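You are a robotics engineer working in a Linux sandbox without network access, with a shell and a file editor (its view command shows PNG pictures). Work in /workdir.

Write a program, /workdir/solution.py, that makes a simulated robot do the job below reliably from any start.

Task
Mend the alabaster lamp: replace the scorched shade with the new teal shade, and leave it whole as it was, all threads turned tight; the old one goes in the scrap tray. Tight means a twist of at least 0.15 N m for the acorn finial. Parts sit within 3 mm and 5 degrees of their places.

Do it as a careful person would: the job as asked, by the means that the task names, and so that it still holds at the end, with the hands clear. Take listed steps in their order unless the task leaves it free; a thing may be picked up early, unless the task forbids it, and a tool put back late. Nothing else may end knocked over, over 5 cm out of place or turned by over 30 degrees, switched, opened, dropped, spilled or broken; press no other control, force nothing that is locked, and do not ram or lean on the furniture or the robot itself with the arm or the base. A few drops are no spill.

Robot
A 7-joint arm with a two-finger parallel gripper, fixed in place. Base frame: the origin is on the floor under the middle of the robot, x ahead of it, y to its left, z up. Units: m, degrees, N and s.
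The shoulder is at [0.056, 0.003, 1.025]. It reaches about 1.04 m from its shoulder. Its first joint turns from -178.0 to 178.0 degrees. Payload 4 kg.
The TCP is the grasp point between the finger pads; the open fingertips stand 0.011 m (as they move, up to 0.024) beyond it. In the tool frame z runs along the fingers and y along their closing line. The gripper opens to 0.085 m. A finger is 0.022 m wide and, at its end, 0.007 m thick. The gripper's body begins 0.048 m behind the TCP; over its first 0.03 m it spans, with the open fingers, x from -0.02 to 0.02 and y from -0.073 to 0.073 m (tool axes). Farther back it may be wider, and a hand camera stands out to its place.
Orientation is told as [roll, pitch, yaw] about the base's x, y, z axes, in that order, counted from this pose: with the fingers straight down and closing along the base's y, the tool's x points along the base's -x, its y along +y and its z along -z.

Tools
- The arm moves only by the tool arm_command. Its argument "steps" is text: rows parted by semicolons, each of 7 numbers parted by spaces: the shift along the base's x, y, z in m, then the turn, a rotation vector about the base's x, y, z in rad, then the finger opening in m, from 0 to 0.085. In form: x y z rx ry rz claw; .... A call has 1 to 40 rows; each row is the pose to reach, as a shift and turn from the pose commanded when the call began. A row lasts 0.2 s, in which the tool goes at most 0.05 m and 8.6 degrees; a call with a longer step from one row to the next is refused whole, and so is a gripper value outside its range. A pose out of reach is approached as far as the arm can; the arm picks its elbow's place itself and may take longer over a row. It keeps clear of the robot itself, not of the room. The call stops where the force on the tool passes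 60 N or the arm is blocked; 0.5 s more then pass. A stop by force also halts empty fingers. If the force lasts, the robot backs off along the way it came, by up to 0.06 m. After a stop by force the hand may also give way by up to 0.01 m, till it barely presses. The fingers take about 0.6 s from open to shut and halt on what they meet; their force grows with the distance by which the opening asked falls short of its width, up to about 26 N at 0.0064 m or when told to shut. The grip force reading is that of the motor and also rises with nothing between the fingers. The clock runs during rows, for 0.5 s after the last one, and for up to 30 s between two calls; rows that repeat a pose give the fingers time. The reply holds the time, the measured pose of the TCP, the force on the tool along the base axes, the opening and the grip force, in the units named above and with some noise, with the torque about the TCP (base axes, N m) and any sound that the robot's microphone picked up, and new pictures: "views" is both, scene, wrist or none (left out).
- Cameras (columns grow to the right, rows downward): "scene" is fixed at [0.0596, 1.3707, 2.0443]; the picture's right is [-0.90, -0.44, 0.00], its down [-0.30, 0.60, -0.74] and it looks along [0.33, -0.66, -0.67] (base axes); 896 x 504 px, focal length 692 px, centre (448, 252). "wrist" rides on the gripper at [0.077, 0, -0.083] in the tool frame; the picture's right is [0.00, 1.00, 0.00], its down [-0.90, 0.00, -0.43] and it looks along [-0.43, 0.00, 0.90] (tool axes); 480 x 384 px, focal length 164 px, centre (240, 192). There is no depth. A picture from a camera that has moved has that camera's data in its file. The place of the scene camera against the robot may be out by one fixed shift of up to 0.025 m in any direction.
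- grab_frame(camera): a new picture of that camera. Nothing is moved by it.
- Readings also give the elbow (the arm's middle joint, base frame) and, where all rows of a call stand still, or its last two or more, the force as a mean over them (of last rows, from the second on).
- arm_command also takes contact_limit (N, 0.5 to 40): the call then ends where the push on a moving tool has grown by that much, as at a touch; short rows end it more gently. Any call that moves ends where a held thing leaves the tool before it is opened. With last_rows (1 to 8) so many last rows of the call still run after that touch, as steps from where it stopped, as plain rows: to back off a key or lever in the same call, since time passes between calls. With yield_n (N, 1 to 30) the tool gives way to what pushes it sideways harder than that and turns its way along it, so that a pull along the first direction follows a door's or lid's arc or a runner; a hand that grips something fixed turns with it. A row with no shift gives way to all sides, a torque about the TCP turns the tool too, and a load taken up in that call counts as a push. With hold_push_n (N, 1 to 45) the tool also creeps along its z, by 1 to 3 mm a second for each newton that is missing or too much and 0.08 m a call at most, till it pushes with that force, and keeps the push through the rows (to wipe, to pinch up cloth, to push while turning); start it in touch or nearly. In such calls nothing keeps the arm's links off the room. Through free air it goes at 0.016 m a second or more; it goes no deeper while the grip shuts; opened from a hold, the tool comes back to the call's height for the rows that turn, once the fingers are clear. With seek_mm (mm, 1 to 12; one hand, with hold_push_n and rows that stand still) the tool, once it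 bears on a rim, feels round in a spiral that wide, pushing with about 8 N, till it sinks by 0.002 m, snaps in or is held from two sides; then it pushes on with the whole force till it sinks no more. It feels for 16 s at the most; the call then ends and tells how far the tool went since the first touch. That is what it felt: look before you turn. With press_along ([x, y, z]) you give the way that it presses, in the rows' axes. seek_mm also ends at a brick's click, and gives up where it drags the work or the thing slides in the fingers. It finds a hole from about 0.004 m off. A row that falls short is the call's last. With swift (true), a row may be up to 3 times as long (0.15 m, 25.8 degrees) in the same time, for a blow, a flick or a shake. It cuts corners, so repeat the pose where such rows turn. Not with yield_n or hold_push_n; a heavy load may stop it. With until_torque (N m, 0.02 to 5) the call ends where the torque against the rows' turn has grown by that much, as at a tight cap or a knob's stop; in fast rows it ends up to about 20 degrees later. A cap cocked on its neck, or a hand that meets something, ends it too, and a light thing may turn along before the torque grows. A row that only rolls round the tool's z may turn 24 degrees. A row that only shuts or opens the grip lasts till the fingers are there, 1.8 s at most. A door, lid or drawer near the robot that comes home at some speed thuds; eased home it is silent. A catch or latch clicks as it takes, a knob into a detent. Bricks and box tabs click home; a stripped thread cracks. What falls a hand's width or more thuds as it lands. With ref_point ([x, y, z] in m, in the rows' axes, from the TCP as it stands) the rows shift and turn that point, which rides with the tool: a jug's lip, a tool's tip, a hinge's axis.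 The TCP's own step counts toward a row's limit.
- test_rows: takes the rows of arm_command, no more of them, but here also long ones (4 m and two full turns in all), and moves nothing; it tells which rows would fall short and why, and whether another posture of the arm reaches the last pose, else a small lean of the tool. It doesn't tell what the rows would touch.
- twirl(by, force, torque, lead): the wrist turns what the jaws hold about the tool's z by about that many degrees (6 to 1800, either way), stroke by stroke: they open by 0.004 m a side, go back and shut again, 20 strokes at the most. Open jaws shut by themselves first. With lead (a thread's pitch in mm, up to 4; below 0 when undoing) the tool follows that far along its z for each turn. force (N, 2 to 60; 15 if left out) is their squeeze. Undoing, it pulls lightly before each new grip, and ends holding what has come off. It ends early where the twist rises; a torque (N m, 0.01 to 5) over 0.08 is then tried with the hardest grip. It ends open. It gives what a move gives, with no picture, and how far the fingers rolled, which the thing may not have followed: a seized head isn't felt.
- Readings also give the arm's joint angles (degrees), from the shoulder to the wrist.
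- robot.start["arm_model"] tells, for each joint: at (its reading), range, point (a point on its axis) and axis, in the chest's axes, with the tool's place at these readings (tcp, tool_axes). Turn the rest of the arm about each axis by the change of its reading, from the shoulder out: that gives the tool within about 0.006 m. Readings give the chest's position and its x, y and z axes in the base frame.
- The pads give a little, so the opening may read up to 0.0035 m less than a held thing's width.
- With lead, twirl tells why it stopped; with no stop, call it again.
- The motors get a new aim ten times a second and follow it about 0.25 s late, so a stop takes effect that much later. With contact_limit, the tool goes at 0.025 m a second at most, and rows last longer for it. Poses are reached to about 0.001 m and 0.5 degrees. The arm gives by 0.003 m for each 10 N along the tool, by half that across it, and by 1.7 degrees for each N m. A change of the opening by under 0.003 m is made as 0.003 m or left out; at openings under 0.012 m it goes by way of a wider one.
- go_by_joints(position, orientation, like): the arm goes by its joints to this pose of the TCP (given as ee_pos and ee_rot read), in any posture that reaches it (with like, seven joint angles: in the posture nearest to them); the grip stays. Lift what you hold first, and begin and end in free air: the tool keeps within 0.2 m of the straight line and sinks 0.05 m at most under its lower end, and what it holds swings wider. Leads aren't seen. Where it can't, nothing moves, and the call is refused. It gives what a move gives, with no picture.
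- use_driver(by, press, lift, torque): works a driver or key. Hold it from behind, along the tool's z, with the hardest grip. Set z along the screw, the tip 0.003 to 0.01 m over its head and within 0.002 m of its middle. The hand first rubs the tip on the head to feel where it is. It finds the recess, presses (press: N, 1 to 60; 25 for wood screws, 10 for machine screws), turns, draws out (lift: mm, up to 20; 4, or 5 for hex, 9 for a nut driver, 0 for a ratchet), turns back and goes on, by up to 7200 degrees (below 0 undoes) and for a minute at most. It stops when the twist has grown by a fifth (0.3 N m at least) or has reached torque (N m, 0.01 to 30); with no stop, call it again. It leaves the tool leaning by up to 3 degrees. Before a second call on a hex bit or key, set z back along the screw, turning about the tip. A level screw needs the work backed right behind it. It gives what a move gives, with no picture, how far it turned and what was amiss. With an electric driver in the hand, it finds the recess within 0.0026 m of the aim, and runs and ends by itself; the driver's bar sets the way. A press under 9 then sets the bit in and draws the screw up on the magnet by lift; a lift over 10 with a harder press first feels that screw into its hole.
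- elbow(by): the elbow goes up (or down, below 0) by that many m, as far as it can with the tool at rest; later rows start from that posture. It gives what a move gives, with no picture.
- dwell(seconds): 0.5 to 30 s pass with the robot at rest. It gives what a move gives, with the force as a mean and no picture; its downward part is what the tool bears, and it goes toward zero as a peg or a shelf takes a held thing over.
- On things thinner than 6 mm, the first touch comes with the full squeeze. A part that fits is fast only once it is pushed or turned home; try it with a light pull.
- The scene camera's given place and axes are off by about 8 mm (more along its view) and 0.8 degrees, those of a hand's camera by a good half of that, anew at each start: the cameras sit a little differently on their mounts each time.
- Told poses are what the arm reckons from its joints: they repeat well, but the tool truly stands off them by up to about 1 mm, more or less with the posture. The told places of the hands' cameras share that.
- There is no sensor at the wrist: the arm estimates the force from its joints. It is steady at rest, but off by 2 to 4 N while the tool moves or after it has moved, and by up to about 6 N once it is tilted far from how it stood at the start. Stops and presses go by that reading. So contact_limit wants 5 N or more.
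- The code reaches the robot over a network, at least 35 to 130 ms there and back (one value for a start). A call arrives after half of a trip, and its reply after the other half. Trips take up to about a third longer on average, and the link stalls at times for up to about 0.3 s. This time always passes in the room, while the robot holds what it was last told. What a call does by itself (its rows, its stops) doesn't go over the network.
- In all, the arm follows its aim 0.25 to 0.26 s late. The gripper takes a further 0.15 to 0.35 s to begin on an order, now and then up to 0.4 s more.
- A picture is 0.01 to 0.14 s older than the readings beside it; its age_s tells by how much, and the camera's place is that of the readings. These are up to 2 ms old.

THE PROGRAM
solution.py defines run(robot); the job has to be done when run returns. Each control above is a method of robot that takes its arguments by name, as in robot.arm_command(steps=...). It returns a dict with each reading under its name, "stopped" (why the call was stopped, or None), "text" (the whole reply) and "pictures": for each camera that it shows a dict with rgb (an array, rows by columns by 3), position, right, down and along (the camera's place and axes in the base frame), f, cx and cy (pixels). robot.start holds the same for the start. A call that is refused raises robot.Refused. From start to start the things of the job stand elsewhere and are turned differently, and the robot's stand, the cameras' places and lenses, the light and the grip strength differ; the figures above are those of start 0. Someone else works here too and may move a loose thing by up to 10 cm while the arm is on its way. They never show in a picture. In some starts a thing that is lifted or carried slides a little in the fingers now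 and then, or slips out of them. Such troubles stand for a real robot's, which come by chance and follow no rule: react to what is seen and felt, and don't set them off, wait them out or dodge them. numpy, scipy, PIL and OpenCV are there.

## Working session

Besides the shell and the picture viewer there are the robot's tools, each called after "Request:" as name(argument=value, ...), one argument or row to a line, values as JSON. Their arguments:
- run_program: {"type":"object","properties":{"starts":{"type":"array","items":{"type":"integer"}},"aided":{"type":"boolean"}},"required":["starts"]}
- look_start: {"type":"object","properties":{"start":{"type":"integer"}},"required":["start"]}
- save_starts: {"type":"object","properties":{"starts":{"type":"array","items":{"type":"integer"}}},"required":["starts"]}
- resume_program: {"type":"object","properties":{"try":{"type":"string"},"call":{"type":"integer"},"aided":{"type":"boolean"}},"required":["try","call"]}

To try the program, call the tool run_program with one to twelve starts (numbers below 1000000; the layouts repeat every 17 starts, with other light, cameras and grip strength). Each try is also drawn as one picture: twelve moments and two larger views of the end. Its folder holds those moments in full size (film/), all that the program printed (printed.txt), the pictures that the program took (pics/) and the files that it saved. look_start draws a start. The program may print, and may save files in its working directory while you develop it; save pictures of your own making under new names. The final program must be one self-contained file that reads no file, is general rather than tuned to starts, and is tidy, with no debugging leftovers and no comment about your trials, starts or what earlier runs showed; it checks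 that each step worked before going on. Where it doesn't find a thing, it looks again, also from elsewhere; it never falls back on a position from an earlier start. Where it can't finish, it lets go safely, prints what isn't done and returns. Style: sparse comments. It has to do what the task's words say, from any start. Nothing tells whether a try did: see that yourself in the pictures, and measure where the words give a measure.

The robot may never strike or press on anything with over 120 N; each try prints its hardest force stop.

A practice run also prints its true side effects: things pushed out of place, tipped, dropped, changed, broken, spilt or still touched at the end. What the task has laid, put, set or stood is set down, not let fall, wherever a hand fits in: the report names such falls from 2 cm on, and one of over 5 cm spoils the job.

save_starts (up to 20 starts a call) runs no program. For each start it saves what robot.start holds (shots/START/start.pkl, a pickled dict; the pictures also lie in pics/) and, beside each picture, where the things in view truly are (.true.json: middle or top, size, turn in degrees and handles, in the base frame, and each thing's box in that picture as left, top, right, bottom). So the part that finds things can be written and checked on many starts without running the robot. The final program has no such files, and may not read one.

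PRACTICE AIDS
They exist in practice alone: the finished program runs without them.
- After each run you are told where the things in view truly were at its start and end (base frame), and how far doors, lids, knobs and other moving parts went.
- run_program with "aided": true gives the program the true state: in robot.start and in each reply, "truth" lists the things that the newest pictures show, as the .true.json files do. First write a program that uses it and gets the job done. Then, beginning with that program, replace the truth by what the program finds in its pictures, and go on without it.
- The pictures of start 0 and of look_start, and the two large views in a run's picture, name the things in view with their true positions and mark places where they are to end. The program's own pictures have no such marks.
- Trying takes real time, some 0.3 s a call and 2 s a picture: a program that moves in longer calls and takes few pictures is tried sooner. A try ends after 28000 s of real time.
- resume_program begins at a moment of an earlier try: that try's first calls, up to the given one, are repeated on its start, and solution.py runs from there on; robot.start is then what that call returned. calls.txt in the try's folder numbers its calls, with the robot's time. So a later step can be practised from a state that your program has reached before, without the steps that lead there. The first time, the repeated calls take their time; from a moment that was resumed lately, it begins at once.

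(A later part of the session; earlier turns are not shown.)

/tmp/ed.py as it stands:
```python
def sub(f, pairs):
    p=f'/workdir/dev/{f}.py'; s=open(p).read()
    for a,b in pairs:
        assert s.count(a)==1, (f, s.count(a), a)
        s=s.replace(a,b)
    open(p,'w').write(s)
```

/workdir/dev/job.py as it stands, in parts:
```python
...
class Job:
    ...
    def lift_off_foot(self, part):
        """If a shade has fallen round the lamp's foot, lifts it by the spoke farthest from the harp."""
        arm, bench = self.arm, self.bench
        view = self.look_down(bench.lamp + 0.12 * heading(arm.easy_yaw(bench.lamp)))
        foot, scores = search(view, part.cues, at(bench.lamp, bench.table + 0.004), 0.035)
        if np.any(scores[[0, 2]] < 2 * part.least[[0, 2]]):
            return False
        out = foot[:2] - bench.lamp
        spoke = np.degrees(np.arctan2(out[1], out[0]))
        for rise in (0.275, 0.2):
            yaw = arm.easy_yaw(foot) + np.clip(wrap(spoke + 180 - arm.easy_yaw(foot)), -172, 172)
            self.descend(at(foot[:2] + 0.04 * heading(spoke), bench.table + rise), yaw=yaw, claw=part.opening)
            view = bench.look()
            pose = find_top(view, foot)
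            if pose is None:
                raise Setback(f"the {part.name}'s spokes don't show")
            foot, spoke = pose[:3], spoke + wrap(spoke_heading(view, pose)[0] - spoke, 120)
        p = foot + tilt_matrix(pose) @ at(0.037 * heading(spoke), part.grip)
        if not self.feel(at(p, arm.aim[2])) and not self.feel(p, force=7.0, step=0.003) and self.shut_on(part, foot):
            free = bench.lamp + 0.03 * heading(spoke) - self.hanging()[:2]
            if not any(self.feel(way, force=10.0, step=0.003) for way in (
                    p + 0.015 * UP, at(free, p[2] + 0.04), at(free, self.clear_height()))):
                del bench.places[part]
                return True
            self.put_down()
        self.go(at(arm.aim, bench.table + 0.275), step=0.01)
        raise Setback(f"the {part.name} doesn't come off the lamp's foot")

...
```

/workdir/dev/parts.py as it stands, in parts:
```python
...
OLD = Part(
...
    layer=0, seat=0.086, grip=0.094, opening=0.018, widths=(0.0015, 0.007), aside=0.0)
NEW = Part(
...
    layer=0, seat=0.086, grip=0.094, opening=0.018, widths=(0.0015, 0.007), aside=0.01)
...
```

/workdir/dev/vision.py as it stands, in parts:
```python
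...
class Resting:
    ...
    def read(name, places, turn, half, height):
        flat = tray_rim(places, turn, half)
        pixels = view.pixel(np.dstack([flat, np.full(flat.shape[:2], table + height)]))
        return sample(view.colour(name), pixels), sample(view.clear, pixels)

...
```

```bash
cd /workdir/dev; cat motion.py parts.py
```

```text
"""Mends the alabaster lamp: takes it apart, swaps the shade, and builds it up again."""
from contextlib import suppress
from itertools import chain

import cv2
import numpy as np
from scipy.optimize import least_squares
from scipy.spatial.transform import Rotation

UP = np.array([0.0, 0.0, 1.0])
FLIP = np.diag([-1.0, 1.0, -1.0])
STRETCH = 0.992
OPEN = 0.085
STUD_TOP = 0.22
THREAD = 6 * 360
PITCH = 0.001 / 360
TIGHT = 0.22
SPOKE_HEIGHT = 0.095
TRAY_HALF = 0.111
TRAY_FLOOR = 0.0035
DISC_TOP = 0.193
LOW_LEAN = 62.0


class Trouble(Exception):
    """The job can't go on."""


class Setback(Trouble):
    """A step went wrong and can be begun again."""


class Mislaid(Trouble):
    """A part that fell can't be found or reached."""


def at(xy, z):
    return np.array([xy[0], xy[1], z])


def wrap(angle, period=360.0):
    return (angle + period / 2) % period - period / 2


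def heading(degrees):
    return np.array([np.cos(np.radians(degrees)), np.sin(np.radians(degrees))])


def tip_length(opening):
    """How far the fingertips stand beyond the TCP."""
    return np.interp(opening, [0.0, 0.025, 0.045, 0.065, 0.085], [0.024, 0.0238, 0.022, 0.018, 0.011])


class Arm:
    """Absolute moves. A pose is a TCP position, a yaw, and a lean away from the shoulder."""

    def __init__(self, robot):
        self.robot = robot
        self.claw = OPEN
        model = robot.start["arm_model"]
        joints = np.array(model["point"])
        self.shoulder = at(joints[0], joints[1][2]) + robot.start["chest position"]
        self.span = np.linalg.norm(joints[3] - joints[1]) + np.linalg.norm(joints[5] - joints[3])
        self.hand = np.linalg.norm(model["tcp"] - joints[5])
        self.adopt(robot.start)

    @property
    def position(self):
        return np.array(self.state["ee_pos"], float)

    @property
    def turn(self):
        return Rotation.from_euler("xyz", self.state["ee_rot"], degrees=True)

    @property
    def width(self):
        return self.state["grip_width"]

    @property
    def lost_hold(self):
        return "left the tool" in (self.state["stopped"] or "")

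    def azimuth(self, p):
        return np.degrees(np.arctan2(p[1] - self.shoulder[1], p[0] - self.shoulder[0]))

    def radius(self, p):
        return np.linalg.norm(np.asarray(p)[:2] - self.shoulder[:2])

    def easy_yaw(self, p):
        """The yaw at which the last joint is in the middle of its range."""
        return self.azimuth(p) - 180.0

    def attitude(self, p, yaw, lean=0.0):
        side = at(heading(self.azimuth(p) - 90), 0.0)
        return Rotation.from_rotvec(side * np.radians(lean)) * Rotation.from_euler("z", yaw, degrees=True)

    def axes(self, p, yaw, lean=0.0):
        return self.attitude(p, yaw, lean).as_matrix() @ FLIP

    def lean_needed(self, p, stretch=STRETCH):
        leans = np.arange(0.0, 60.0, 0.25)
        out = self.radius(p) - self.hand * np.sin(np.radians(leans))
        up = p[2] + self.hand * np.cos(np.radians(leans)) - self.shoulder[2]
        fits = np.hypot(out, up) <= stretch * self.span
        return leans[np.argmax(fits)] if fits.any() else leans[-1]

    def adopt(self, reply):
        self.state = reply
        self.aim, self.aim_turn = self.position, self.turn
        w = self.turn.as_quat()
        rough = self.easy_yaw(self.aim) + reply["joint angles"][6]
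        self.yaw = rough + wrap(np.degrees(2 * np.arctan2(w[2], w[3])) - rough)
        self.lean = 0.0

    def send(self, poses, **options):
        """Runs (position, yaw, lean) rows; tells whether all of them ran."""
        askew = (self.attitude(self.aim, self.yaw, self.lean) * self.aim_turn.inv()).as_rotvec()
        count = int(np.ceil(np.linalg.norm(askew) / 0.12)) * (np.linalg.norm(askew) > 0.018)
        all_turns = [Rotation.from_rotvec(askew * (k + 1) / count) * self.aim_turn for k in range(count)]
        all_turns += [self.attitude(*pose) for pose in poses]
        poses = [(self.aim, self.yaw, self.lean)] * count + poses
        for first in range(0, len(poses), 40):
            batch, turns = poses[first:first + 40], all_turns[first:first + 40]
            rows = [[*(pose[0] - self.aim), *(turn * self.aim_turn.inv()).as_rotvec(), self.claw]
                    for pose, turn in zip(batch, turns)]
            steps = "; ".join(" ".join(f"{v:.5f}" for v in row) for row in rows)
            begin = self.aim
            self.state = self.robot.arm_command(steps=steps, **options)
            gaps = [np.linalg.norm(pose[0] - self.position) + 0.1 * (turn * self.turn.inv()).magnitude()
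                    for pose, turn in zip(batch, turns)]
            halted = self.state["stopped"] or gaps[-1] > 0.009
            last = int(np.argmin(gaps)) if halted else len(batch) - 1
            self.aim, self.yaw, self.lean = batch[last]
            self.aim_turn = turns[last]
            if self.state["stopped"]:
                way = batch[last][0] - (batch[last - 1][0] if last else begin)
                self.aim = self.aim + way * (way @ (self.position - self.aim)) / max(way @ way, 1e-12)
            if np.linalg.norm(self.position - self.aim) > 0.003:
                self.aim = self.position
            if (self.turn * self.aim_turn.inv()).magnitude() > np.radians(2):
                self.aim_turn = self.turn
            if halted:
                return False
        return True

    def line(self, begin, end, step):
        (p0, yaw0, lean0), (p1, yaw1, lean1) = begin, end
        count = int(max(1, np.ceil(np.linalg.norm(p1 - p0) / step), np.ceil(abs(yaw1 - yaw0) / 7)))
        while True:
            poses = [begin]
            for s in np.arange(1, count + 1) / count:
                p = p0 + s * (p1 - p0)
                poses.append((p, yaw0 + s * (yaw1 - yaw0), max(lean0 + s * (lean1 - lean0), self.lean_needed(p))))
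            turns = [self.attitude(*pose) for pose in poses]
            if max((b * a.inv()).magnitude() for a, b in zip(turns, turns[1:])) < np.radians(7.5) or count > 80:
                return poses[1:]
            count += 1

    def move(self, *targets, yaw=None, lean=0.0, claw=None, step=0.03, **options):
        """Straight lines through the targets, leaning outward where the reach asks for it."""
        self.claw = self.claw if claw is None else claw
        targets = [np.array(t, float) for t in targets]
        easy = self.easy_yaw(targets[-1])
        yaw = self.yaw if yaw is None else easy + wrap(yaw - easy)
        lengths = np.cumsum([np.linalg.norm((b - a)[:2]) + 1e-6 for a, b in zip([self.aim] + targets, targets)])
        poses = [(self.aim, self.yaw, self.lean)]
        for target, done in zip(targets, lengths / lengths[-1]):
            end = (target, self.yaw + done * (yaw - self.yaw), max(done * lean, self.lean_needed(target)))
            poses += self.line(poses[-1], end, step)
        arrived = self.send(poses[1:], **options)
        if arrived and not options and len(poses) > 3:
            self.aim = self.aim + 0.3 * (self.position - self.aim)
        return arrived

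    def feel_down(self, z, force=5.0, step=0.002):
        """Sinks to z at most; tells whether something was met on the way."""
        return not self.move(at(self.aim, z), lean=self.lean, step=step, contact_limit=force)

    def jaws(self, opening):
        self.claw = opening
        self.state = self.robot.arm_command(steps="; ".join([f"0 0 0 0 0 0 {opening:.4f}"] * 3))
        return self.width

    def unfold(self, azimuth):
        """Rises and takes the plain posture, high over the table: elbow up, last joint centred."""
        p = self.shoulder + at(0.41 * heading(azimuth), 0.2)
        self.move(at(self.aim, p[2]))
        self.adopt(self.robot.go_by_joints(position=p.tolist(), orientation=[0.0, 0.0, float(wrap(azimuth - 180))],
                                           like=[float(azimuth), 15.0, 0.0, 70.0, 0.0, 95.0, 0.0]))

    @property
    def contorted(self):
        joints = self.state["joint angles"]
        return abs(joints[2]) > 60 or abs(joints[4]) > 90 or joints[5] < 0

    def raise_elbow(self):
        if abs(self.state["joint angles"][2]) > 20:
            self.state = self.robot.elbow(by=0.3)

    def twirl(self, **options):
        self.adopt(self.robot.twirl(**options))
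        return self.state["stopped"] or ""


class Part:
    """Heights count from the part's foot; seat is that foot's height over the table when it is on the lamp.

    rings are (radius, height); it counts as seen where each of its cues scores more than least."""

    def __init__(self, name, rings, cues, least, layer, seat, grip, opening, widths, aside, resting=None):
        self.name, self.rings, self.cues, self.least = name, np.array(rings), cues, np.array(least)
        self.edges = [cue for cue in cues if isinstance(cue, Edge)]
        self.layer, self.seat = layer, seat
        self.grip, self.opening, self.widths, self.aside = grip, opening, widths, aside
        self.radius = self.rings[:, 0].max()
        self.spoked, self.resting = self.radius > 0.06, resting


SHADE_RINGS = [(0.0825, 0.0), (0.0553, 0.094), (0.0113, 0.104)]
SKIRT = Edge(SHADE_RINGS[:2], "solid", 48)
HUB = Edge([(0.0113, 0.094), (0.0113, 0.104)], "brass")
RIM = [Edge([(0.0553, 0.092), (0.0553, 0.094)], "warm", 48), Edge([(0.0513, 0.0925)], "cool", 48)]
SADDLE = Edge([(0.0115, 0.178), (0.0115, 0.18)], "brass")
PLATE = Edge([(0.049, 0.0), (0.049, 0.003)], "white", 72)
LAMP_TOP = [PLATE, Edge([(0.0825, -0.104), (0.0553, -0.012)], "solid"),
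            Edge([(0.0167, 0.012), (0.0125, 0.036)], "metal", 18)]

FINIAL = Part(
    "acorn finial", [(0.013, 0.0), (0.013, 0.014), (0.002, 0.03)],
    [Edge([(0.011, 0.0), (0.0125, 0.015), (0.002, 0.0285)], "brass")], [0.35],
    layer=3, seat=0.212, grip=0.0255, opening=0.04, widths=(0.021, 0.033), aside=0.025,
    resting=Resting([(0.0085, 0.0), (0.0124, 0.0043), (0.0124, 0.0155), (0.0012, 0.029)], 0.009, (0, 90, 127), "brass"))
ROSETTE = Part(
    "copper rosette", [(0.017, 0.0), (0.017, 0.01)], [Edge([(0.0167, 0.0), (0.0167, 0.0063)], "copper")], [0.5],
    layer=2, seat=0.202, grip=0.025, opening=0.046, widths=(0.028, 0.037), aside=0.025,
    resting=Resting([(0.0167, 0.0), (0.0167, 0.0063), (0.004, 0.01)], 0.003, (0, 90), "copper"))
DISC = Part(
    "diffuser disc", [(0.049, 0.0), (0.049, 0.003), (0.011, 0.012)],
    [Edge(PLATE.rings, "white", 72, full=0.25), Edge([(0.0035, 0.012)], "dark", 16), Band("bare", 0.055, 0.0, 0)],
    [0.72, 0.3, 0.7],
    layer=1, seat=0.19, grip=0.0275, opening=0.038, widths=(0.018, 0.025), aside=0.07)
OLD = Part(
    "scorched shade", SHADE_RINGS, [SKIRT, HUB, Band("warm", 0.07, 0.043, 74)], [0.2, 0.25, 0.4],
    layer=0, seat=0.086, grip=0.094, opening=0.018, widths=(0.0015, 0.007), aside=0.0)
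NEW = Part(
    "teal shade", SHADE_RINGS, [SKIRT, HUB, Band("teal", 0.07, 0.043, 74)], [0.2, 0.25, 0.25],
    layer=0, seat=0.086, grip=0.094, opening=0.018, widths=(0.0015, 0.007), aside=0.01)

LAMP_RINGS = np.array([(0.084, 0.0), (0.084, 0.086), (0.056, 0.18), (0.05, 0.195), (0.017, 0.245)])
BARE_LAMP_RINGS = np.array([(0.05, 0.0), (0.05, 0.16), (0.012, 0.22)])
RIM_POST = np.array([(0.012, 0.0), (0.012, 0.03)])
# The hand and wrist as balls (x, y, z, radius) in the tool's frame.
HAND = np.array([(x, side * y, z, r) for side in (-1, 1) for x, y, z, r in (
    (0, 0.028, 0.01, 0.013), (0, 0.036, -0.02, 0.02), (0, 0.05, -0.065, 0.025), (0.07, 0.025, -0.1, 0.035))]
    + [(0, 0, -z, 0.05) for z in (0.11, 0.16, 0.21, 0.26)])
NUDGES = sorted((i * heading(0) + j * heading(60) for i in range(-3, 4) for j in range(-3, 4)), key=np.linalg.norm)
```

```bash
cd /workdir/dev; cat vision.py; cat inject.py plan.py harness.py; cat /tmp/ed.py
```

```text
def ramp(x, low, high):
    return np.clip((x - low) / (high - low), 0.0, 1.0).astype(np.float32)


def sample(image, pixels):
    flat = pixels.reshape(-1, 2).astype(np.float32)
    count = len(flat)
    flat = np.vstack([flat, np.zeros((-count % 1024, 2), np.float32)]).reshape(-1, 1024, 2)
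    values = cv2.remap(image, flat, None, cv2.INTER_LINEAR, borderMode=cv2.BORDER_REPLICATE)
    return values.reshape(-1, *image.shape[2:])[:count].reshape(pixels.shape[:-1] + image.shape[2:])


def grid(centre, reach, step):
    line = np.arange(-np.ceil(reach / step), np.ceil(reach / step) + 1) * step
    return np.stack(np.meshgrid(line, line, indexing="ij"), -1).reshape(-1, 2) + np.asarray(centre)[:2]


class View:
    """A white-balanced picture of the hand's camera. A ray is told by its run per unit of fall."""

    def __init__(self, picture, arm, balance, mount):
        self.rgb = (picture["rgb"] * balance).astype(np.float32)
        self.f, self.centre = picture["f"], np.array([picture["cx"], picture["cy"]]) - 0.5
        self.axes = np.array([picture[k] for k in ("right", "down", "along")])
        self.eye = picture["position"] + mount @ self.axes
        self.maps = {}
        self.clear = np.pad(np.ones(np.array(self.rgb.shape[:2]) - 4, np.float32), 2)
        self.hide_gripper(arm)

    def project(self, rays):
        local = rays @ self.axes.T
        return self.f * local[..., :2] / np.maximum(local[..., 2:], 1e-6) + self.centre

    def pixel(self, points):
        return self.project(points - self.eye)

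    def rays(self, pixels):
        flat = (pixels - self.centre) / self.f
        return flat @ self.axes[:2] + self.axes[2]

    def colour(self, name):
        """How well each pixel fits that colour, 0 to 1."""
        if not self.maps:
            r, g, b = np.moveaxis(np.log(cv2.GaussianBlur(self.rgb, (0, 0), 0.6) + 6), 2, 0)
            grey = ramp(np.maximum(abs(r - b), abs(r - g)), 0.2, 0.1)
            level = np.percentile(g[(grey > 0.5)], 75)
            self.maps = {
                "light": g - level,
                "redness": r - b,
                "bare": grey * ramp(g - level, -0.75, -0.5),
                "warm": ramp(r - b, 0.12, 0.3),
                "teal": ramp(g - r, 0.1, 0.3),
                "brass": ramp(r - b, 0.5, 0.85) * ramp(r - g, 0.5, 0.38),
                "copper": ramp(r - b, 0.4, 0.7) * ramp(r - g, 0.32, 0.42),
            }
            self.maps["metal"] = ramp(r - b, 0.3, 0.8)
            self.maps["white"] = 3 * np.clip(self.maps["light"], -1, 1) - self.maps["warm"]
            self.maps["solid"] = 1 - self.maps["bare"]
            self.maps["cool"] = 1 - self.maps["warm"]
            self.maps["dark"] = -np.clip(self.maps["light"], -2, 1)
        return self.maps[name]

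    def hide(self, points, clear=0.0):
        """Leaves out of all searches what these points span, or takes it in again."""
        depth = (points - self.eye) @ self.axes[2]
        if np.sum(depth > 0.005) > 2:
            pixels = np.clip(self.pixel(points[depth > 0.005]), -5000, 5000)
            cv2.fillConvexPoly(self.clear, cv2.convexHull(np.round(pixels).astype(np.int32)), clear)

    def hide_round(self, rings, foot, margin=0.002, clear=0.0):
        ways = heading(np.arange(0, 360, 15)).T
        self.hide(np.array([foot + at((r + margin) * way, z) for r, z in rings for way in ways]), clear)

    def hide_gripper(self, arm):
        inner, tip = arm.width / 2 - 0.0005, tip_length(arm.width)
        solids = [[(x, y, -0.08) for x in (-0.04, 0.036) for y in (-0.09, 0.09)]
                  + [(x, y, -0.04) for x in (-0.03, 0.021) for y in (-0.09, 0.09)]]
        for section in ([(inner, tip), (inner + 0.011, tip), (inner, -0.04), (inner + 0.034, -0.04)],
                        [(inner, tip - 0.03), (inner + 0.036, tip - 0.03), (inner - 0.005, -0.05), (0.09, -0.05)]):
            solids += [[(x, side * y, z) for x in (-0.0115, 0.0115) for y, z in section] for side in (-1, 1)]
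        for corners in solids:
            self.hide(arm.position + np.array(corners) @ (arm.turn.as_matrix() @ FLIP).T)


def support(eye, rings, ways):
    """For a round thing seen from eye (in its own frame): the outline's rays in each of these directions."""
    fall = np.maximum(eye[..., None, 2] - rings[:, 1], 1e-3)
    centres = -eye[..., None, :2] / fall[..., None]
    radii = rings[:, 0] / fall
    reach = centres @ ways.T + radii[..., None]
    ring = np.argmax(reach, -2)
    rays = np.take_along_axis(centres, ring[..., None], -2) + np.take_along_axis(radii, ring, -1)[..., None] * ways
    return np.concatenate([rays, -np.ones(rays.shape[:-1] + (1,))], -1)


def tilt_matrix(pose):
    return Rotation.from_rotvec([pose[3], pose[4], 0.0]).as_matrix()


def hub_of(pose):
    return pose[:3] + SPOKE_HEIGHT * tilt_matrix(pose)[:, 2]


class Edge:
    """The outline of coaxial rings (radius, height), with a colour inside that differs from the outside.

    A step of full counts as a whole edge. An outline that is too small to show tells nothing."""

    def __init__(self, rings, colour, count=36, full=1.0):
        self.rings, self.colour, self.full = np.array(rings, float), colour, full
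        self.ways = heading(np.arange(count) * 360.0 / count).T

    def trace(self, view, feet, tilt=np.eye(3)):
        """Pixels on the outline, and unit steps outward."""
        rays = support((view.eye - feet) @ tilt, self.rings, self.ways)
        pixels = view.project(rays @ tilt.T)
        out = view.project((rays + 1e-3 * np.c_[self.ways, np.zeros(len(self.ways))]) @ tilt.T) - pixels
        scale = np.linalg.norm(out, axis=-1, keepdims=True) + 1e-9
        return pixels, out / scale, scale[..., 0] * 1e3

    def contrast(self, view, feet, slack):
        pixels, out, scale = self.trace(view, feet)
        size = scale * self.rings[:, 0].max() / (view.eye[2] - feet[:, 2:] - self.rings[0, 1])
        depth = np.minimum(2.5 if self.colour in ("brass", "copper", "metal") else 1.5, 0.7 * size)
        inner, outer = pixels - depth[..., None] * out, pixels + (1.5 + slack) * out
        seen = sample(view.clear, inner) * sample(view.clear, outer)
        colour = view.colour(self.colour)
        step = np.clip((sample(colour, inner) - sample(colour, outer)) / self.full, -0.5, 1.0)
        score = (seen * step).sum(-1) / np.maximum(seen.sum(-1), 0.35 * len(self.ways))
        return np.where(size.mean(-1) < 2.0, 0.5, score)

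    def measure(self, view, pose, window):
        """The nearest matching edges in the picture: pixels, directions, weights."""
        pixels, out, scale = self.trace(view, pose[:3], tilt_matrix(pose))
        offsets = np.arange(-window - 0.75, window + 0.76, 0.25)
        places = pixels[:, None] + offsets[:, None] * out[:, None]
        values = sample(view.rgb, places) @ CHANNELS[self.colour]
        steps = values[:, :-6] - values[:, 6:]
        best = np.argmax(steps * np.exp(-0.3 * (offsets[3:-3] / window) ** 2), 1)
        rows, middle = np.arange(len(best)), np.clip(best, 2, steps.shape[1] - 3)
        before, peak, after = (steps[rows, middle + k] for k in (-2, 0, 2))
        shift = np.clip(0.25 * (before - after) / np.minimum(before - 2 * peak + after, -1e-6), -0.5, 0.5)
        found = pixels + (offsets[middle + 3] + shift)[:, None] * out
        good = (best == middle) & (peak > 5) & (sample(view.clear, places).min(1) > 0.5)
        return found[good], self.ways[good], (scale * np.sqrt(np.clip(peak, 0, 40) / 40))[good]

    def misfit(self, view, pose, marks):
        pixels, ways, weights = marks
        tilt = tilt_matrix(pose)
        rays = view.rays(pixels) @ tilt
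        model = support((view.eye - pose[:3]) @ tilt, self.rings, ways)
        return weights * ((rays[:, :2] / -rays[:, 2:] - model[:, :2]) * ways).sum(1)


class Band:
    """The colour of a ring of surface that slopes by so many degrees, as far as it faces the camera."""

    def __init__(self, colour, radius, height, slope):
        self.colour = colour
        ways, (up, out) = heading(np.arange(0, 360, 15)).T, heading(slope)
        self.points = np.c_[radius * ways, np.full(len(ways), height)]
        self.normals = np.c_[out * ways, np.full(len(ways), up)]

    def contrast(self, view, feet, slack):
        points = feet[:, None] + self.points
        sight = (view.eye - points) / np.linalg.norm(view.eye - points, axis=-1, keepdims=True)
        pixels = view.pixel(points)
        seen = sample(view.clear, pixels) * ramp((sight * self.normals).sum(-1), 0.2, 0.35)
        return ((seen * sample(view.colour(self.colour), pixels)).sum(-1) + 0.6) / (seen.sum(-1) + 1)


CHANNELS = {
    "white": (0.0, 0.5, 0.5),
    "warm": (1.0, 0.0, -1.2),
    "cool": (-1.0, 0.0, 1.2),
    **dict.fromkeys(("dark", "solid"), (-0.33, -0.33, -0.33)),
    **dict.fromkeys(("brass", "copper", "metal"), (0.7, 0.0, -1.0)),
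}


def refine(view, edges, pose, free=(0, 1), windows=(3.0, 1.5)):
    """Fits the free parts of a pose (foot x y z, tilt about x y); gives it with the share of outline that agrees."""
    pose, free = np.r_[pose, np.zeros(5 - len(pose))], list(free)
    begin = pose.copy()
    for window in windows:
        marks = [edge.measure(view, pose, window) for edge in edges]

        def misfit(values):
            pose[free] = values
            gaps = [edge.misfit(view, pose, found) for edge, found in zip(edges, marks)]
            return np.concatenate(gaps + [(pose - begin)[free] * 20])

        scale = np.array([0.001, 0.001, 0.001, 0.015, 0.015])[free]
        fit = least_squares(misfit, pose[free], loss="cauchy", f_scale=0.3, x_scale=scale)
        agree = np.sum(abs(misfit(fit.x)[:-len(free)]) < 0.5)
    return pose, agree / sum(len(edge.ways) for edge in edges)


def search(view, edges, centre, reach, allowed=None):
    """The foot near centre at which these outlines show best, and the contrast of each there."""
    step = 1.5 * (view.eye[2] - centre[2]) / view.f
    for last in (False, True):
        places = grid(centre, reach, step)
        feet = np.c_[places, np.full(len(places), centre[2])]
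        feet = feet[allowed(places)] if allowed else feet
        if not len(feet):
            return centre, np.zeros(len(edges))
        scores = np.hstack([[edge.contrast(view, chunk, 0.0 if last else 0.7) for edge in edges]
                            for chunk in np.array_split(feet, len(feet) // 4000 + 1)])
        best = np.argmax(np.sqrt(np.maximum(scores, 0)).sum(0))
        centre, reach, step = feet[best], step, step / 3
    return centre, scores[:, best]


def calibrate(views, feet, height):
    """From where a thing of known height shows as the hand turns: the camera's shift, its place, the misfit."""
    table = np.vstack([np.c_[-view.axes.T, np.eye(3)[:, :2]] for view in views])
    seen = np.ravel(np.array(feet) - height * UP)
    x = np.linalg.lstsq(table, seen, rcond=None)[0]
    return x[:3], x[3:], np.abs(table @ x - seen).max()


def spoke_heading(view, pose):
    """The heading of one of a shade's three spokes, and how clearly they show."""
    angles = np.arange(0.0, 360.0, 1.0)
    along, across = heading(angles).T[:, None], heading(angles + 90).T[:, None]
    radii = np.arange(0.016, 0.047, 0.002)[:, None]
    values, seen = [], 1.0
    for side in (0.0, -0.005, 0.005):
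        flat = radii * along + side * across
        pixels = view.pixel(pose[:3] + np.dstack([flat, np.full(flat.shape[:2], SPOKE_HEIGHT)]) @ tilt_matrix(pose).T)
        values.append(sample(view.rgb, pixels) @ CHANNELS["brass"])
        seen = seen * sample(view.clear, pixels)
    ridge = np.clip(values[0] - np.maximum(values[1], values[2]), 0, 60) * seen
    scores = ridge.reshape(3, 120, -1).sum((0, 2)) / np.maximum(seen.reshape(3, 120, -1).sum((0, 2)), 16)
    near = np.arange(-4, 5) + np.argmax(scores)
    return np.average(near, weights=scores[near % 120] ** 2 + 1e-9), scores.max()


def patches(view, colour):
    """The area of each patch of that colour below the camera, and the ray through its middle."""
    _, _, stats, middles = cv2.connectedComponentsWithStats((view.colour(colour) * view.clear > 0.6).astype(np.uint8))
    return [(area, ray) for area, ray in zip(stats[1:, cv2.CC_STAT_AREA], view.rays(middles[1:])) if ray[2] < -0.5]


class Resting:
    """The ways in which a small round thing comes to rest; its middle is the point of its axis to grip at."""

    def __init__(self, rings, middle, tilts, colour):
        self.colour, self.ways = colour, heading(np.arange(0, 360, 15)).T
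        body = np.array([at(r * way, z - middle) for r, z in rings for way in self.ways])
        turns = [Rotation.from_euler("yz", [tilt, turn], degrees=True)
                 for tilt in tilts for turn in range(0, 360 if tilt else 1, 10)]
        self.axes = np.array([turn.apply(UP) for turn in turns])
        self.shapes = np.array([turn.apply(body) for turn in turns])

    def match(self, view, place):
        """For each way: its misfit with the patch that shows over place, and where its middle then is. Or None."""
        fall = view.eye[2] - place[2] - 0.01
        ground = grid(place, 0.04, 0.0005)
        side = int(np.sqrt(len(ground)))
        pixels = view.pixel(np.c_[ground, np.full(len(ground), place[2] + 0.01)])
        redness = sample(view.colour("redness"), pixels)
        inside = (redness > np.percentile(redness, 65) + 0.2).astype(np.uint8).reshape(side, side)
        labels = cv2.connectedComponents(inside)[1].ravel()
        votes = np.bincount(labels, sample(view.colour(self.colour), pixels) * (labels > 0))
        patch = labels == np.argmax(votes)
        if votes.max() < 300 or sample(view.clear, pixels[patch]).min() < 0.5:
            return None
        middles = place - self.shapes[..., 2].min(1)[:, None] * UP
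        rays = middles[:, None] + self.shapes - view.eye
        model = (fall * rays[..., :2] / -rays[..., 2:] @ self.ways.T).max(1)
        gaps = ((ground[patch] - view.eye[:2]) @ self.ways.T).max(0) - model
        shifts = 2 * gaps @ self.ways / len(self.ways)
        gaps -= shifts @ self.ways.T
        gaps -= np.clip(gaps.mean(1, keepdims=True), -0.0005, 0.0015)
        return np.sqrt((gaps ** 2).mean(1)), middles + np.c_[shifts, np.zeros(len(shifts))]


def find_lamp(view):
    """The foot of the diffuser disc: a white plate on a beige shade, with metal in its middle."""
    best, found = 0.45, None
    for area, ray in patches(view, "metal"):
        if not 15 < area < 1500:
            continue
        for fall in np.geomspace(0.2, 0.6, 20):
            foot, scores = search(view, LAMP_TOP, view.eye + ray * fall / -ray[2] - 0.025 * UP, 0.008)
            if scores.min() > best:
                best, found = scores.min(), foot
    return None if found is None else refine(view, [PLATE], found, free=(0, 1, 2))[0][:3]


def tray_rim(centre, turn, half=TRAY_HALF):
    side = np.c_[np.linspace(-half, half, 10)[:-1] + half / 9, np.full(9, half)]
    corners = [np.array([heading(turn + k), heading(turn + k + 90)]) for k in (0, 90, 180, 270)]
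    return np.asarray(centre)[..., None, :2] + np.vstack([side @ corner for corner in corners])


def find_tray(view, table, centre, reach):
    """The middle and turn of a dark-rimmed grey square on the bare table, or None."""
    def read(name, places, turn, half, height):
        flat = tray_rim(places, turn, half)
        pixels = view.pixel(np.dstack([flat, np.full(flat.shape[:2], table + height)]))
        return sample(view.colour(name), pixels), sample(view.clear, pixels)

    turns, step = np.arange(0.0, 90.0, 10.0), 0.012
    for _ in range(3):
        places, scores = grid(centre, reach, step), []
        for turn in turns:
            rim, rim_seen = read("light", places, turn, TRAY_HALF, 0.027)
            outside, outside_seen = read("light", places, turn, 0.145, 0.015)
            grey = read("cool", places, turn, TRAY_HALF, 0.027)[0] * read("bare", places, turn, 0.145, 0.015)[0]
            seen = rim_seen * outside_seen
            scores.append((np.clip(outside - rim, -0.2, 0.6) * grey * seen).sum(1) / np.maximum(seen.sum(1), 18))
        turn, place = np.unravel_index(np.argmax(scores), (len(turns), len(places)))
        centre, turn = places[place], turns[turn]
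        turns, reach, step = turn + np.arange(-2, 3) * (turns[1] - turns[0]) / 3, step, step / 3
    return (centre, turn) if np.max(scores) > 0.25 else None


_send = Arm.send
_F = {'far': 0.0, 'part': None, 'at': 9, 'n': {}}
def _inject(s, poses, **options):
    job = _F['job']; part = job.held
    if part is not _F['part']:
        _F['part'], _F['far'], _F['at'] = part, 0.0, 9
        if part:
            if 'rng' not in _F: _F['rng'] = np.random.default_rng(int(abs(job.bench.mount[0]) * 1e7))
            k = _F['n'][part] = _F['n'].get(part, 0)
            lo, hi, most = PLAN.get(part, (9, 9, 0))
            if k < most: _F['at'] = _F['rng'].uniform(lo, hi)
    if part:
        prev = s.aim
        for i, pose in enumerate(poses):
            _F['far'] += np.linalg.norm(pose[0] - prev); prev = pose[0]
            if _F['far'] > _F['at']:
                _F['at'] = 9; _F['n'][part] += 1
                if i > 1 and not _send(s, poses[:i - 1], **options): return False
                s.claw = part.opening + 0.01
                _send(s, poses[max(i - 1, 0):i + 3])
                s.robot.dwell(seconds=3); s.state = s.robot.dwell(seconds=0.5)
                r = s.robot.grab_frame(camera='scene')
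                cv2.imwrite(f"drop{sum(_F['n'].values())}.png", r['pictures']['scene']['rgb'][:, :, ::-1])
                T = [x for x in r['truth'] if 'centre' in x and part.name in x['name']]; L = job.bench.lamp
                rel = lambda p: f"r{np.linalg.norm(np.array(p[:2]) - L):.3f} z{p[2] - 0.74:.3f}"
                with open('exp.txt', 'a') as f:
                    print(part.name, 'let fall at', rel(pose[0] + job.hanging()), '->', T and f"{rel(T[0]['centre'])} tilt {T[0]['tilt']} moved {np.linalg.norm(T[0]['centre'][:2] - pose[0][:2]):.2f}", file=f)
                return False
    return _send(s, poses, **options)
Arm.send = _inject
_ji = Job.__init__
def _jinit(s, r): _ji(s, r); _F['job'] = s
Job.__init__ = _jinit
PLAN = {DISC: (0.04, 0.4, 3), OLD: (0.04, 0.6, 2), NEW: (0.1, 0.75, 3)}


import pickle, sys, traceback
_run = run
def run(robot):
    LOG = []; out = open('trace.txt', 'w'); ctx = {}
    def tag(): 
        return '>'.join(f.name for f in traceback.extract_stack() if f.name in TAGS)
    TAGS = {'survey','overviews','pick','fetch','over_lamp','unscrew','take_off','set_down','lay_aside','scrap','put_on','screw','withdraw','feel','shut_on','let_go','seek','check_seat','inspect','comes_up','stroke','is_on','stand_up','regain','study','take_fallen','spot','scrapped','lift_off_foot'}
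    class R:
        start = robot.start; Refused = robot.Refused
        def __getattr__(s, n):
            f = getattr(robot, n)
            def g(**k):
                r = f(**k); j = ctx.get('job')
                if n == 'grab_frame':
                    T = {x['name']: x for x in r.get('truth', [])}
                    LOG.append((f"{ctx.get('part','')}:{tag()}", {a: b for a, b in j.arm.state.items() if a not in ('pictures', 'truth')}, dict(r, mount=j.bench.mount.copy(), table=j.bench.table, lamp=j.bench.lamp, offset=j.offset.copy())))
                    ctx['T'] = T
                    print(f"  pic {len(LOG)-1} {tag()}", file=out)
                else:
                    print(f"{r['time']:.0f} {ctx.get('part','')}:{tag()} {n if n!='arm_command' else ''} {r['ee_pos']} {r['ee_rot']} w{r['grip_width']} F{r['force']} {(r['stopped'] or '')[:70]} {r.get('heard') or ''} {r.get('fingers rolled','')}", file=out)
                out.flush(); return r
            return g
    oi = Job.__init__
    def init(s, r): oi(s, r); ctx['job'] = s
    Job.__init__ = init
    def truth(name):
        for k, x in ctx.get('T', {}).items():
            if name in k and 'centre' in x: return x
    def spy(cls, name, say):
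        o = getattr(cls, name)
        def f(s, *a, **k):
            if name in ('remove', 'fit'): ctx['part'] = name[0] + a[0].name.split()[-1][:4] + ('O' if a[0] is OLD else '')
            if name == 'discard': ctx['part'] = 'rshadO'
            r = o(s, *a, **k)
            if say: print(f"    {name}: {say(s, r, *a)}", file=out)
            return r
        setattr(cls, name, f)
    mm = lambda v: np.round(np.array(v) * 1000, 1).tolist()
    def vs(name, xy):
        t = truth(name); return f" err{mm(np.array(xy[:2]) - t['centre'][:2])} tilt{t.get('tilt')}" if t else ''
    spy(Job, 'remove', None); spy(Job, 'fit', None); spy(Job, 'discard', None); spy(Job, 'lift_off_foot', lambda s, r, p: r)
    spy(Bench, 'survey', lambda s, r: f"table {s.table:.4f} mount {mm(s.mount)} lamp {mm(s.lamp)} tray {s.tray} teal {s.places[NEW]}")
    spy(Bench, 'find_lying', lambda s, r, v, p, *a: f"{p.name} " + ('None' if r is None else f"{mm(r[:3])} tilt {np.degrees(r[3:]).round(1)}" + vs(p.name, r)))
    spy(Bench, 'free_spot', lambda s, r, p, *a: f"{p.name} {mm(r[0]-s.lamp)} yaw {r[1]:.0f}")
    spy(Job, 'fix_lamp', lambda s, r, *a: f"{r} {mm(s.bench.lamp)}" + vs('base', s.bench.lamp))
    spy(Job, 'fix_held', lambda s, r, *a: f"{r} offset {mm(s.offset)}" + vs(s.held.name, s.arm.position + s.hanging()))
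    spy(Job, 'is_on', lambda s, r, p, x, y: f"{r} short {x*1000:.1f}")
    spy(Job, 'sits', lambda s, r, v, p: f"{p.name} {r}")
    spy(Job, 'study', lambda s, r, p, q: f"{p.name} at {mm(q)} " + ('None' if r is None else f"{mm(r[0])} axis {r[1].round(2)}") + f" truth {(truth(p.name) or {}).get('centre')} {(truth(p.name) or {}).get('tilt')}")
    try: _run(R())
    finally:
        pickle.dump(LOG, open('log.pkl', 'wb')); out.close()
def sub(f, pairs):
    p=f'/workdir/dev/{f}.py'; s=open(p).read()
    for a,b in pairs:
        assert s.count(a)==1, (f, s.count(a), a)
        s=s.replace(a,b)
    open(p,'w').write(s)
```

```bash
cd /workdir/dev; python3 - <<'E'
exec(open('/tmp/ed.py').read())
sub('job',[("if np.any(scores[[0, 2]] < 2 * part.least[[0, 2]]):","if scores[0] < 0.35 or scores[2] < part.least[2]:")])
E
sed -n 283,312p job.py
cat > plan.py <<'E'
PLAN = {OLD: (0.17, 0.33, 1), NEW: (0.45, 0.75, 1)}
E
cat motion.py vision.py parts.py job.py inject.py plan.py harness.py > ../solution.py; python3 -m py_compile ../solution.py; awk 'length>120{print FILENAME": "FNR}' motion.py vision.py parts.py job.py; ls ../runs | tail -3
```

```text
        arm.raise_elbow()

    def descend(self, target, **options):
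        """Like travel, but feels its way down, for places where something unknown may stand."""
        self.travel(at(target, max(target[2], self.bench.table + 0.285)), **options)
        if self.feel(target, force=8.0, step=0.005, lean=options.get("lean", 0.0)):
            self.go(self.arm.aim + 0.02 * UP, lean=self.arm.lean)

    def hanging(self, yaw=None):
        """From the TCP to the held part's foot."""
        if yaw is None:
            return self.arm.turn.apply(self.offset)
        return Rotation.from_euler("z", yaw, degrees=True).apply(self.offset)

    def shut_on(self, part, foot):
        arm = self.arm
        arm.jaws(0.0)
        if not part.widths[0] <= arm.width <= part.widths[1]:
            arm.jaws(part.opening)
            return False
        self.held, self.offset = part, arm.turn.inv().apply(foot - arm.position)
        self.offset[1] *= arm.lean > 0
        return True

    def let_go(self, rise=0.06):
        arm = self.arm
        arm.jaws(self.held.opening)
        self.held = None
        self.go(arm.aim - rise * arm.axes(arm.aim, arm.yaw, arm.lean)[:, 2], lean=arm.lean, step=0.015)

032_start28
032_start4
032_start8
```

Request:
run_program(
  starts=[1,4,8,12,15,28],
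  aided=true,
)

```text
start 1: the program ran to its end; ended at 509 s after 147 calls; force stops 0; side effects: none; picture: runs/033_start1/film.png
truly, at the start (base frame, m): new teal shade middle [0.515, 0.488, 0.792], turned -60.0 degrees; diffuser disc middle [0.57, 0.2, 0.936], turned -90.0 degrees; copper rosette middle [0.57, 0.2, 0.947], turned -90.0 degrees; acorn finial middle [0.57, 0.2, 0.967], turned -90.0 degrees; scorched shade middle [0.57, 0.201, 0.878], turned -90.0 degrees; scrap tray top [0.55, -0.12, 0.743], turned -90.0 degrees; pygmy bulb middle [0.57, 0.2, 0.859], turned -90.0 degrees
truly, at the end (base frame, m): new teal shade middle [0.528, 0.476, 0.808], turned 168.0 degrees; diffuser disc middle [0.431, 0.09, 0.746], turned 162.0 degrees; copper rosette middle [0.721, 0.13, 0.745], turned -100.0 degrees; acorn finial middle [0.661, 0.07, 0.755], turned -137.0 degrees; scorched shade middle [0.546, -0.13, 0.796], turned -125.0 degrees; scrap tray top [0.55, -0.12, 0.743], turned -90.0 degrees; pygmy bulb middle [0.57, 0.2, 0.859], turned -90.0 degrees; alabaster lamp base middle [0.57, 0.2, 0.85], turned -90.0 degrees
Trying again: the scorched shade left the fingers.
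Trying again: the teal shade isn't where it was.
Trying again: the teal shade has been moved.
Trying again: the teal shade left the fingers.
Stopped: the teal shade is not to be seen standing on the table. Not done: fitting the teal shade, fitting the diffuser disc, fitting the copper rosette, fitting the acorn finial, the last check.

start 4: the program ran to its end; ended at 574 s after 168 calls; force stops 0; side effects: none; picture: runs/033_start4/film.png
truly, at the start (base frame, m): new teal shade middle [0.637, 0.495, 0.792], turned -27.0 degrees; diffuser disc middle [0.67, 0.2, 0.936], turned -90.0 degrees; copper rosette middle [0.67, 0.2, 0.947], turned -90.0 degrees; acorn finial middle [0.67, 0.2, 0.967], turned -90.0 degrees; scorched shade middle [0.67, 0.201, 0.878], turned -90.0 degrees; scrap tray top [0.65, -0.12, 0.743], turned -90.0 degrees; pygmy bulb middle [0.67, 0.2, 0.859], turned -90.0 degrees
truly, at the end (base frame, m): new teal shade middle [0.671, 0.201, 0.878], turned -88.0 degrees; diffuser disc middle [0.562, 0.176, 0.746], turned 147.0 degrees; copper rosette middle [0.709, 0.06, 0.745], turned -162.0 degrees; acorn finial middle [0.589, 0.06, 0.755], turned -171.0 degrees; scorched shade middle [0.654, -0.117, 0.796], turned 49.0 degrees; scrap tray top [0.65, -0.12, 0.743], turned -90.0 degrees; pygmy bulb middle [0.671, 0.2, 0.859], turned -89.0 degrees
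Trying again: the scorched shade left the fingers.
Trying again: the teal shade left the fingers.
Trying again: the diffuser disc isn't where it was.
Trying again: the diffuser disc has been moved.
Stopped: there is no room for the hand at the diffuser disc. Not done: fitting the diffuser disc, fitting the copper rosette, fitting the acorn finial, the last check.

start 8: the program ran to its end; ended at 515 s after 157 calls; force stops 0; side effects: mend old shade was dropped, not set down; picture: runs/033_start8/film.png
truly, at the start (base frame, m): new teal shade middle [0.559, 0.483, 0.792], turned 37.0 degrees; diffuser disc middle [0.62, 0.15, 0.936], turned -90.0 degrees; copper rosette middle [0.62, 0.15, 0.947], turned -90.0 degrees; acorn finial middle [0.62, 0.15, 0.967], turned -90.0 degrees; scorched shade middle [0.62, 0.151, 0.878], turned -90.0 degrees; scrap tray top [0.6, -0.17, 0.743], turned -90.0 degrees; pygmy bulb middle [0.62, 0.15, 0.859], turned -90.0 degrees
truly, at the end (base frame, m): new teal shade middle [0.559, 0.483, 0.792], turned 37.0 degrees; diffuser disc middle [0.49, 0.051, 0.746], turned 152.0 degrees; copper rosette middle [0.629, 0.329, 0.745], turned -74.0 degrees; acorn finial middle [0.719, 0.018, 0.755], turned -130.0 degrees; scorched shade middle [0.613, -0.144, 0.796], turned 72.0 degrees; scrap tray top [0.6, -0.17, 0.743], turned -90.0 degrees; pygmy bulb middle [0.62, 0.15, 0.859], turned -90.0 degrees
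Trying again: the scorched shade left the fingers.
Trying again: the scorched shade isn't where it was.
Trying again: the scorched shade isn't standing where it was.
Trying again: the scorched shade isn't where it was.
Trying again: the scorched shade isn't standing where it was.
Trying again: the scorched shade isn't where it was.
Trying again: the scorched shade isn't where it was.
Stopped: the scorched shade isn't where it was. Not done: scrapping the scorched shade, gathering the parts, fitting the teal shade, fitting the diffuser disc, fitting the copper rosette, fitting the acorn finial, the last check.

start 12: the program ran to its end; ended at 789 s after 208 calls; force stops 0; side effects: none; picture: runs/033_start12/film.png
truly, at the start (base frame, m): new teal shade middle [0.549, 0.412, 0.792], turned -178.0 degrees; diffuser disc middle [0.57, 0.05, 0.936], turned -90.0 degrees; copper rosette middle [0.57, 0.05, 0.947], turned -90.0 degrees; acorn finial middle [0.57, 0.05, 0.967], turned -90.0 degrees; scorched shade middle [0.57, 0.051, 0.878], turned -90.0 degrees; scrap tray top [0.55, -0.27, 0.743], turned -90.0 degrees; scrap tray middle [0.55, -0.27, 0.755], turned -90.0 degrees
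truly, at the end (base frame, m): new teal shade middle [0.571, 0.049, 0.878], turned 152.0 degrees; diffuser disc middle [0.569, 0.05, 0.936], turned -85.0 degrees; copper rosette middle [0.569, 0.05, 0.947], turned -84.0 degrees; acorn finial middle [0.57, 0.05, 0.967], turned -52.0 degrees; scorched shade middle [0.547, -0.28, 0.796], turned -145.0 degrees; alabaster lamp base middle [0.57, 0.05, 0.85], turned -90.0 degrees
Trying again: the scorched shade left the fingers.
Trying again: the scorched shade isn't where it was.
Trying again: the teal shade left the fingers.
The lamp is mended.

start 15: the program ran to its end; ended at 512 s after 154 calls; force stops 0; side effects: none; picture: runs/033_start15/film.png
truly, at the start (base frame, m): new teal shade middle [0.634, 0.387, 0.792], turned -87.0 degrees; diffuser disc middle [0.72, 0.05, 0.936], turned -90.0 degrees; copper rosette middle [0.72, 0.05, 0.947], turned -90.0 degrees; acorn finial middle [0.72, 0.05, 0.967], turned -90.0 degrees; scorched shade middle [0.72, 0.051, 0.878], turned -90.0 degrees; scrap tray top [0.7, -0.27, 0.743], turned -90.0 degrees; pygmy bulb middle [0.72, 0.05, 0.859], turned -90.0 degrees
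truly, at the end (base frame, m): new teal shade middle [0.72, 0.05, 0.92], turned 151.0 degrees; diffuser disc middle [0.591, 0.181, 0.746], turned -64.0 degrees; copper rosette middle [0.651, -0.089, 0.745], turned -168.0 degrees; acorn finial middle [0.707, 0.207, 0.755], turned 8.0 degrees; scorched shade middle [0.697, -0.275, 0.796], turned -127.0 degrees; pygmy bulb middle [0.72, 0.05, 0.859], turned -90.0 degrees
Trying again: the scorched shade left the fingers.
Trying again: the scorched shade isn't where it was.
Trying again: the scorched shade isn't where it was.
Trying again: the teal shade left the fingers.
Stopped: the teal shade is not to be seen standing on the table. Not done: fitting the teal shade, fitting the diffuser disc, fitting the copper rosette, fitting the acorn finial, the last check.

start 28: the program ran to its end; ended at 457 s after 132 calls; force stops 0; side effects: mend old shade was dropped, not set down; picture: runs/033_start28/film.png
truly, at the start (base frame, m): new teal shade middle [0.61, 0.438, 0.792], turned -8.0 degrees; diffuser disc middle [0.57, 0.05, 0.936], turned -90.0 degrees; copper rosette middle [0.57, 0.05, 0.947], turned -90.0 degrees; acorn finial middle [0.57, 0.05, 0.967], turned -90.0 degrees; scorched shade middle [0.57, 0.051, 0.878], turned -90.0 degrees; scrap tray top [0.55, -0.27, 0.743], turned -90.0 degrees; pygmy bulb middle [0.57, 0.05, 0.859], turned -90.0 degrees; alabaster lamp base middle [0.57, 0.05, 0.85], turned -90.0 degrees
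truly, at the end (base frame, m): new teal shade middle [0.61, 0.438, 0.792], turned -8.0 degrees; diffuser disc middle [0.731, -0.061, 0.746], turned -100.0 degrees; copper rosette middle [0.531, 0.221, 0.745], turned -34.0 degrees; acorn finial middle [0.621, 0.21, 0.755], turned -14.0 degrees; scorched shade middle [0.57, -0.08, 0.819], turned -111.0 degrees; scrap tray top [0.55, -0.271, 0.743], turned -90.0 degrees; pygmy bulb middle [0.57, 0.05, 0.859], turned -90.0 degrees; alabaster lamp base middle [0.57, 0.05, 0.85], turned -90.0 degrees
Trying again: the scorched shade left the fingers.
Trying again: the scorched shade isn't where it was.
Trying again: the scorched shade isn't where it was.
Trying again: the scorched shade isn't where it was.
Trying again: the scorched shade isn't where it was.
Trying again: the scorched shade isn't where it was.
Trying again: the scorched shade isn't where it was.
Stopped: the scorched shade isn't where it was. Not done: scrapping the scorched shade, gathering the parts, fitting the teal shade, fitting the diffuser disc, fitting the copper rosette, fitting the acorn finial, the last check.
```

```bash
cd /workdir/runs; for s in 1 4 8 12 15 28; do echo == $s; cat 033_start$s/exp.txt; done; cat ../dev/hl.py ../dev/vlib.py | head -70; grep -n -A40 "left the tool\|lift_off_foot" 033_start8/trace.txt | cut -c1-170 | grep -v "  pic" | head -70
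```

```text
== 1
scorched shade let fall at r0.122 z0.249 -> r0.174 z0.074 tilt 17 moved 0.08
teal shade let fall at r0.067 z0.248 -> r0.277 z0.068 tilt 106 moved 0.20
== 4
scorched shade let fall at r0.082 z0.251 -> r0.023 z0.056 tilt 3 moved 0.05
teal shade let fall at r0.000 z0.109 -> r0.000 z0.138 tilt 0 moved 0.02
== 8
scorched shade let fall at r0.120 z0.251 -> r0.296 z0.056 tilt 180 moved 0.19
== 12
scorched shade let fall at r0.121 z0.250 -> r0.127 z0.067 tilt 11 moved 0.04
teal shade let fall at r0.000 z0.109 -> r0.003 z0.138 tilt 0 moved 0.03
== 15
scorched shade let fall at r0.161 z0.253 -> r0.129 z0.068 tilt 11 moved 0.04
teal shade let fall at r0.000 z0.140 -> r0.001 z0.180 tilt 6 moved 0.03
== 28
scorched shade let fall at r0.126 z0.250 -> r0.131 z0.079 tilt 22 moved 0.04
from vlib import *
def balance_of(picture):
    rgb = picture["rgb"].reshape(-1, 3) + 1.0
    bright = rgb[rgb.mean(1) >= np.percentile(rgb.mean(1), 60)]
    grey = np.median(bright[np.argsort(bright[:, 0] / bright[:, 2])[:len(bright) // 2]], 0)
    return grey[1] / grey
def hviews(run,mount=None):
    L=load(run); b=balance_of(L[0][2]['pictures']['wrist']); out=[]
    for t,s,r in L:
        if 'wrist' not in r['pictures']: continue
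        v=mk(r['pictures']['wrist'],s,b,r['mount'][:3] if mount is None else mount); v.tag=t; v.T={x['name']:x for x in r.get('truth',[])}; v.info=r; v.st=s; out.append(v)
    return out
def tr(v,name):
    for k,x in v.T.items():
        if name in k and 'centre' in x: return x
import sys,pickle; sys.path.insert(0,'/workdir/dev')
exec(open('/workdir/dev/motion.py').read()); exec(open('/workdir/dev/vision.py').read()); exec(open('/workdir/dev/parts.py').read())
from dump import load
class FakeArm:
    def __init__(s,st): s.position=np.array(st['ee_pos']); s.turn=Rotation.from_euler('xyz',st['ee_rot'],degrees=True); s.width=st['grip_width']
def bal(rgb):
    im=rgb[:200].reshape(-1,3).astype(float)+1; ch=np.log(im[:,[0,2]]/im[:,[1]]); ok=(np.abs(ch).max(1)<0.2)&(im.mean(1)>110)
    m=np.median(im[ok],0); return m[1]/m
def views(run,mount=np.zeros(3)):
    L=[(t,s,r) for t,s,r in load(run) if 'wrist' in r['pictures']]
    b=bal(L[0][2]['pictures']['wrist']['rgb'])
    return [(t,mk(r['pictures']['wrist'],s,b,mount),{x['name']:x for x in r.get('truth',[])}) for t,s,r in L]
def draw(v,items=(),crop=(160,110,320,290),scale=3,label='',mask=True):
    im=np.clip(v.rgb[:,:,::-1],0,255).astype(np.uint8).copy()
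    l,t,r,b=crop; im=cv2.resize(im[t:b,l:r],None,fx=scale,fy=scale,interpolation=cv2.INTER_CUBIC)
    if mask:
        m=cv2.resize((v.clear<0.5).astype(np.uint8)[t:b,l:r],(im.shape[1],im.shape[0]),interpolation=0); cv2.drawContours(im,cv2.findContours(m,cv2.RETR_LIST,cv2.CHAIN_APPROX_NONE)[0],-1,(255,0,255),1)
    for pts,col in items:
        for p in np.reshape(pts,(-1,2)):
            q=((p+0.5-[l,t])*scale-0.5); cv2.circle(im,(int(round(np.clip(q[0],-999,9999))),int(round(np.clip(q[1],-999,9999)))),1,col,-1)
    cv2.putText(im,label,(3,14),0,0.5,(0,0,255),1); return im
def mont(ims,cols,out='/tmp/a.png'):
    ims=list(ims)
    while len(ims)%cols: ims.append(np.zeros_like(ims[0]))
    cv2.imwrite(out,np.vstack([np.hstack(ims[i:i+cols]) for i in range(0,len(ims),cols)]))

def mk(pic,st,b,mount):
    a=FakeArm(st); v=View(pic,a,b,mount); v.tcp=a.position; v.tool=a.turn.as_matrix()@FLIP; return v
```

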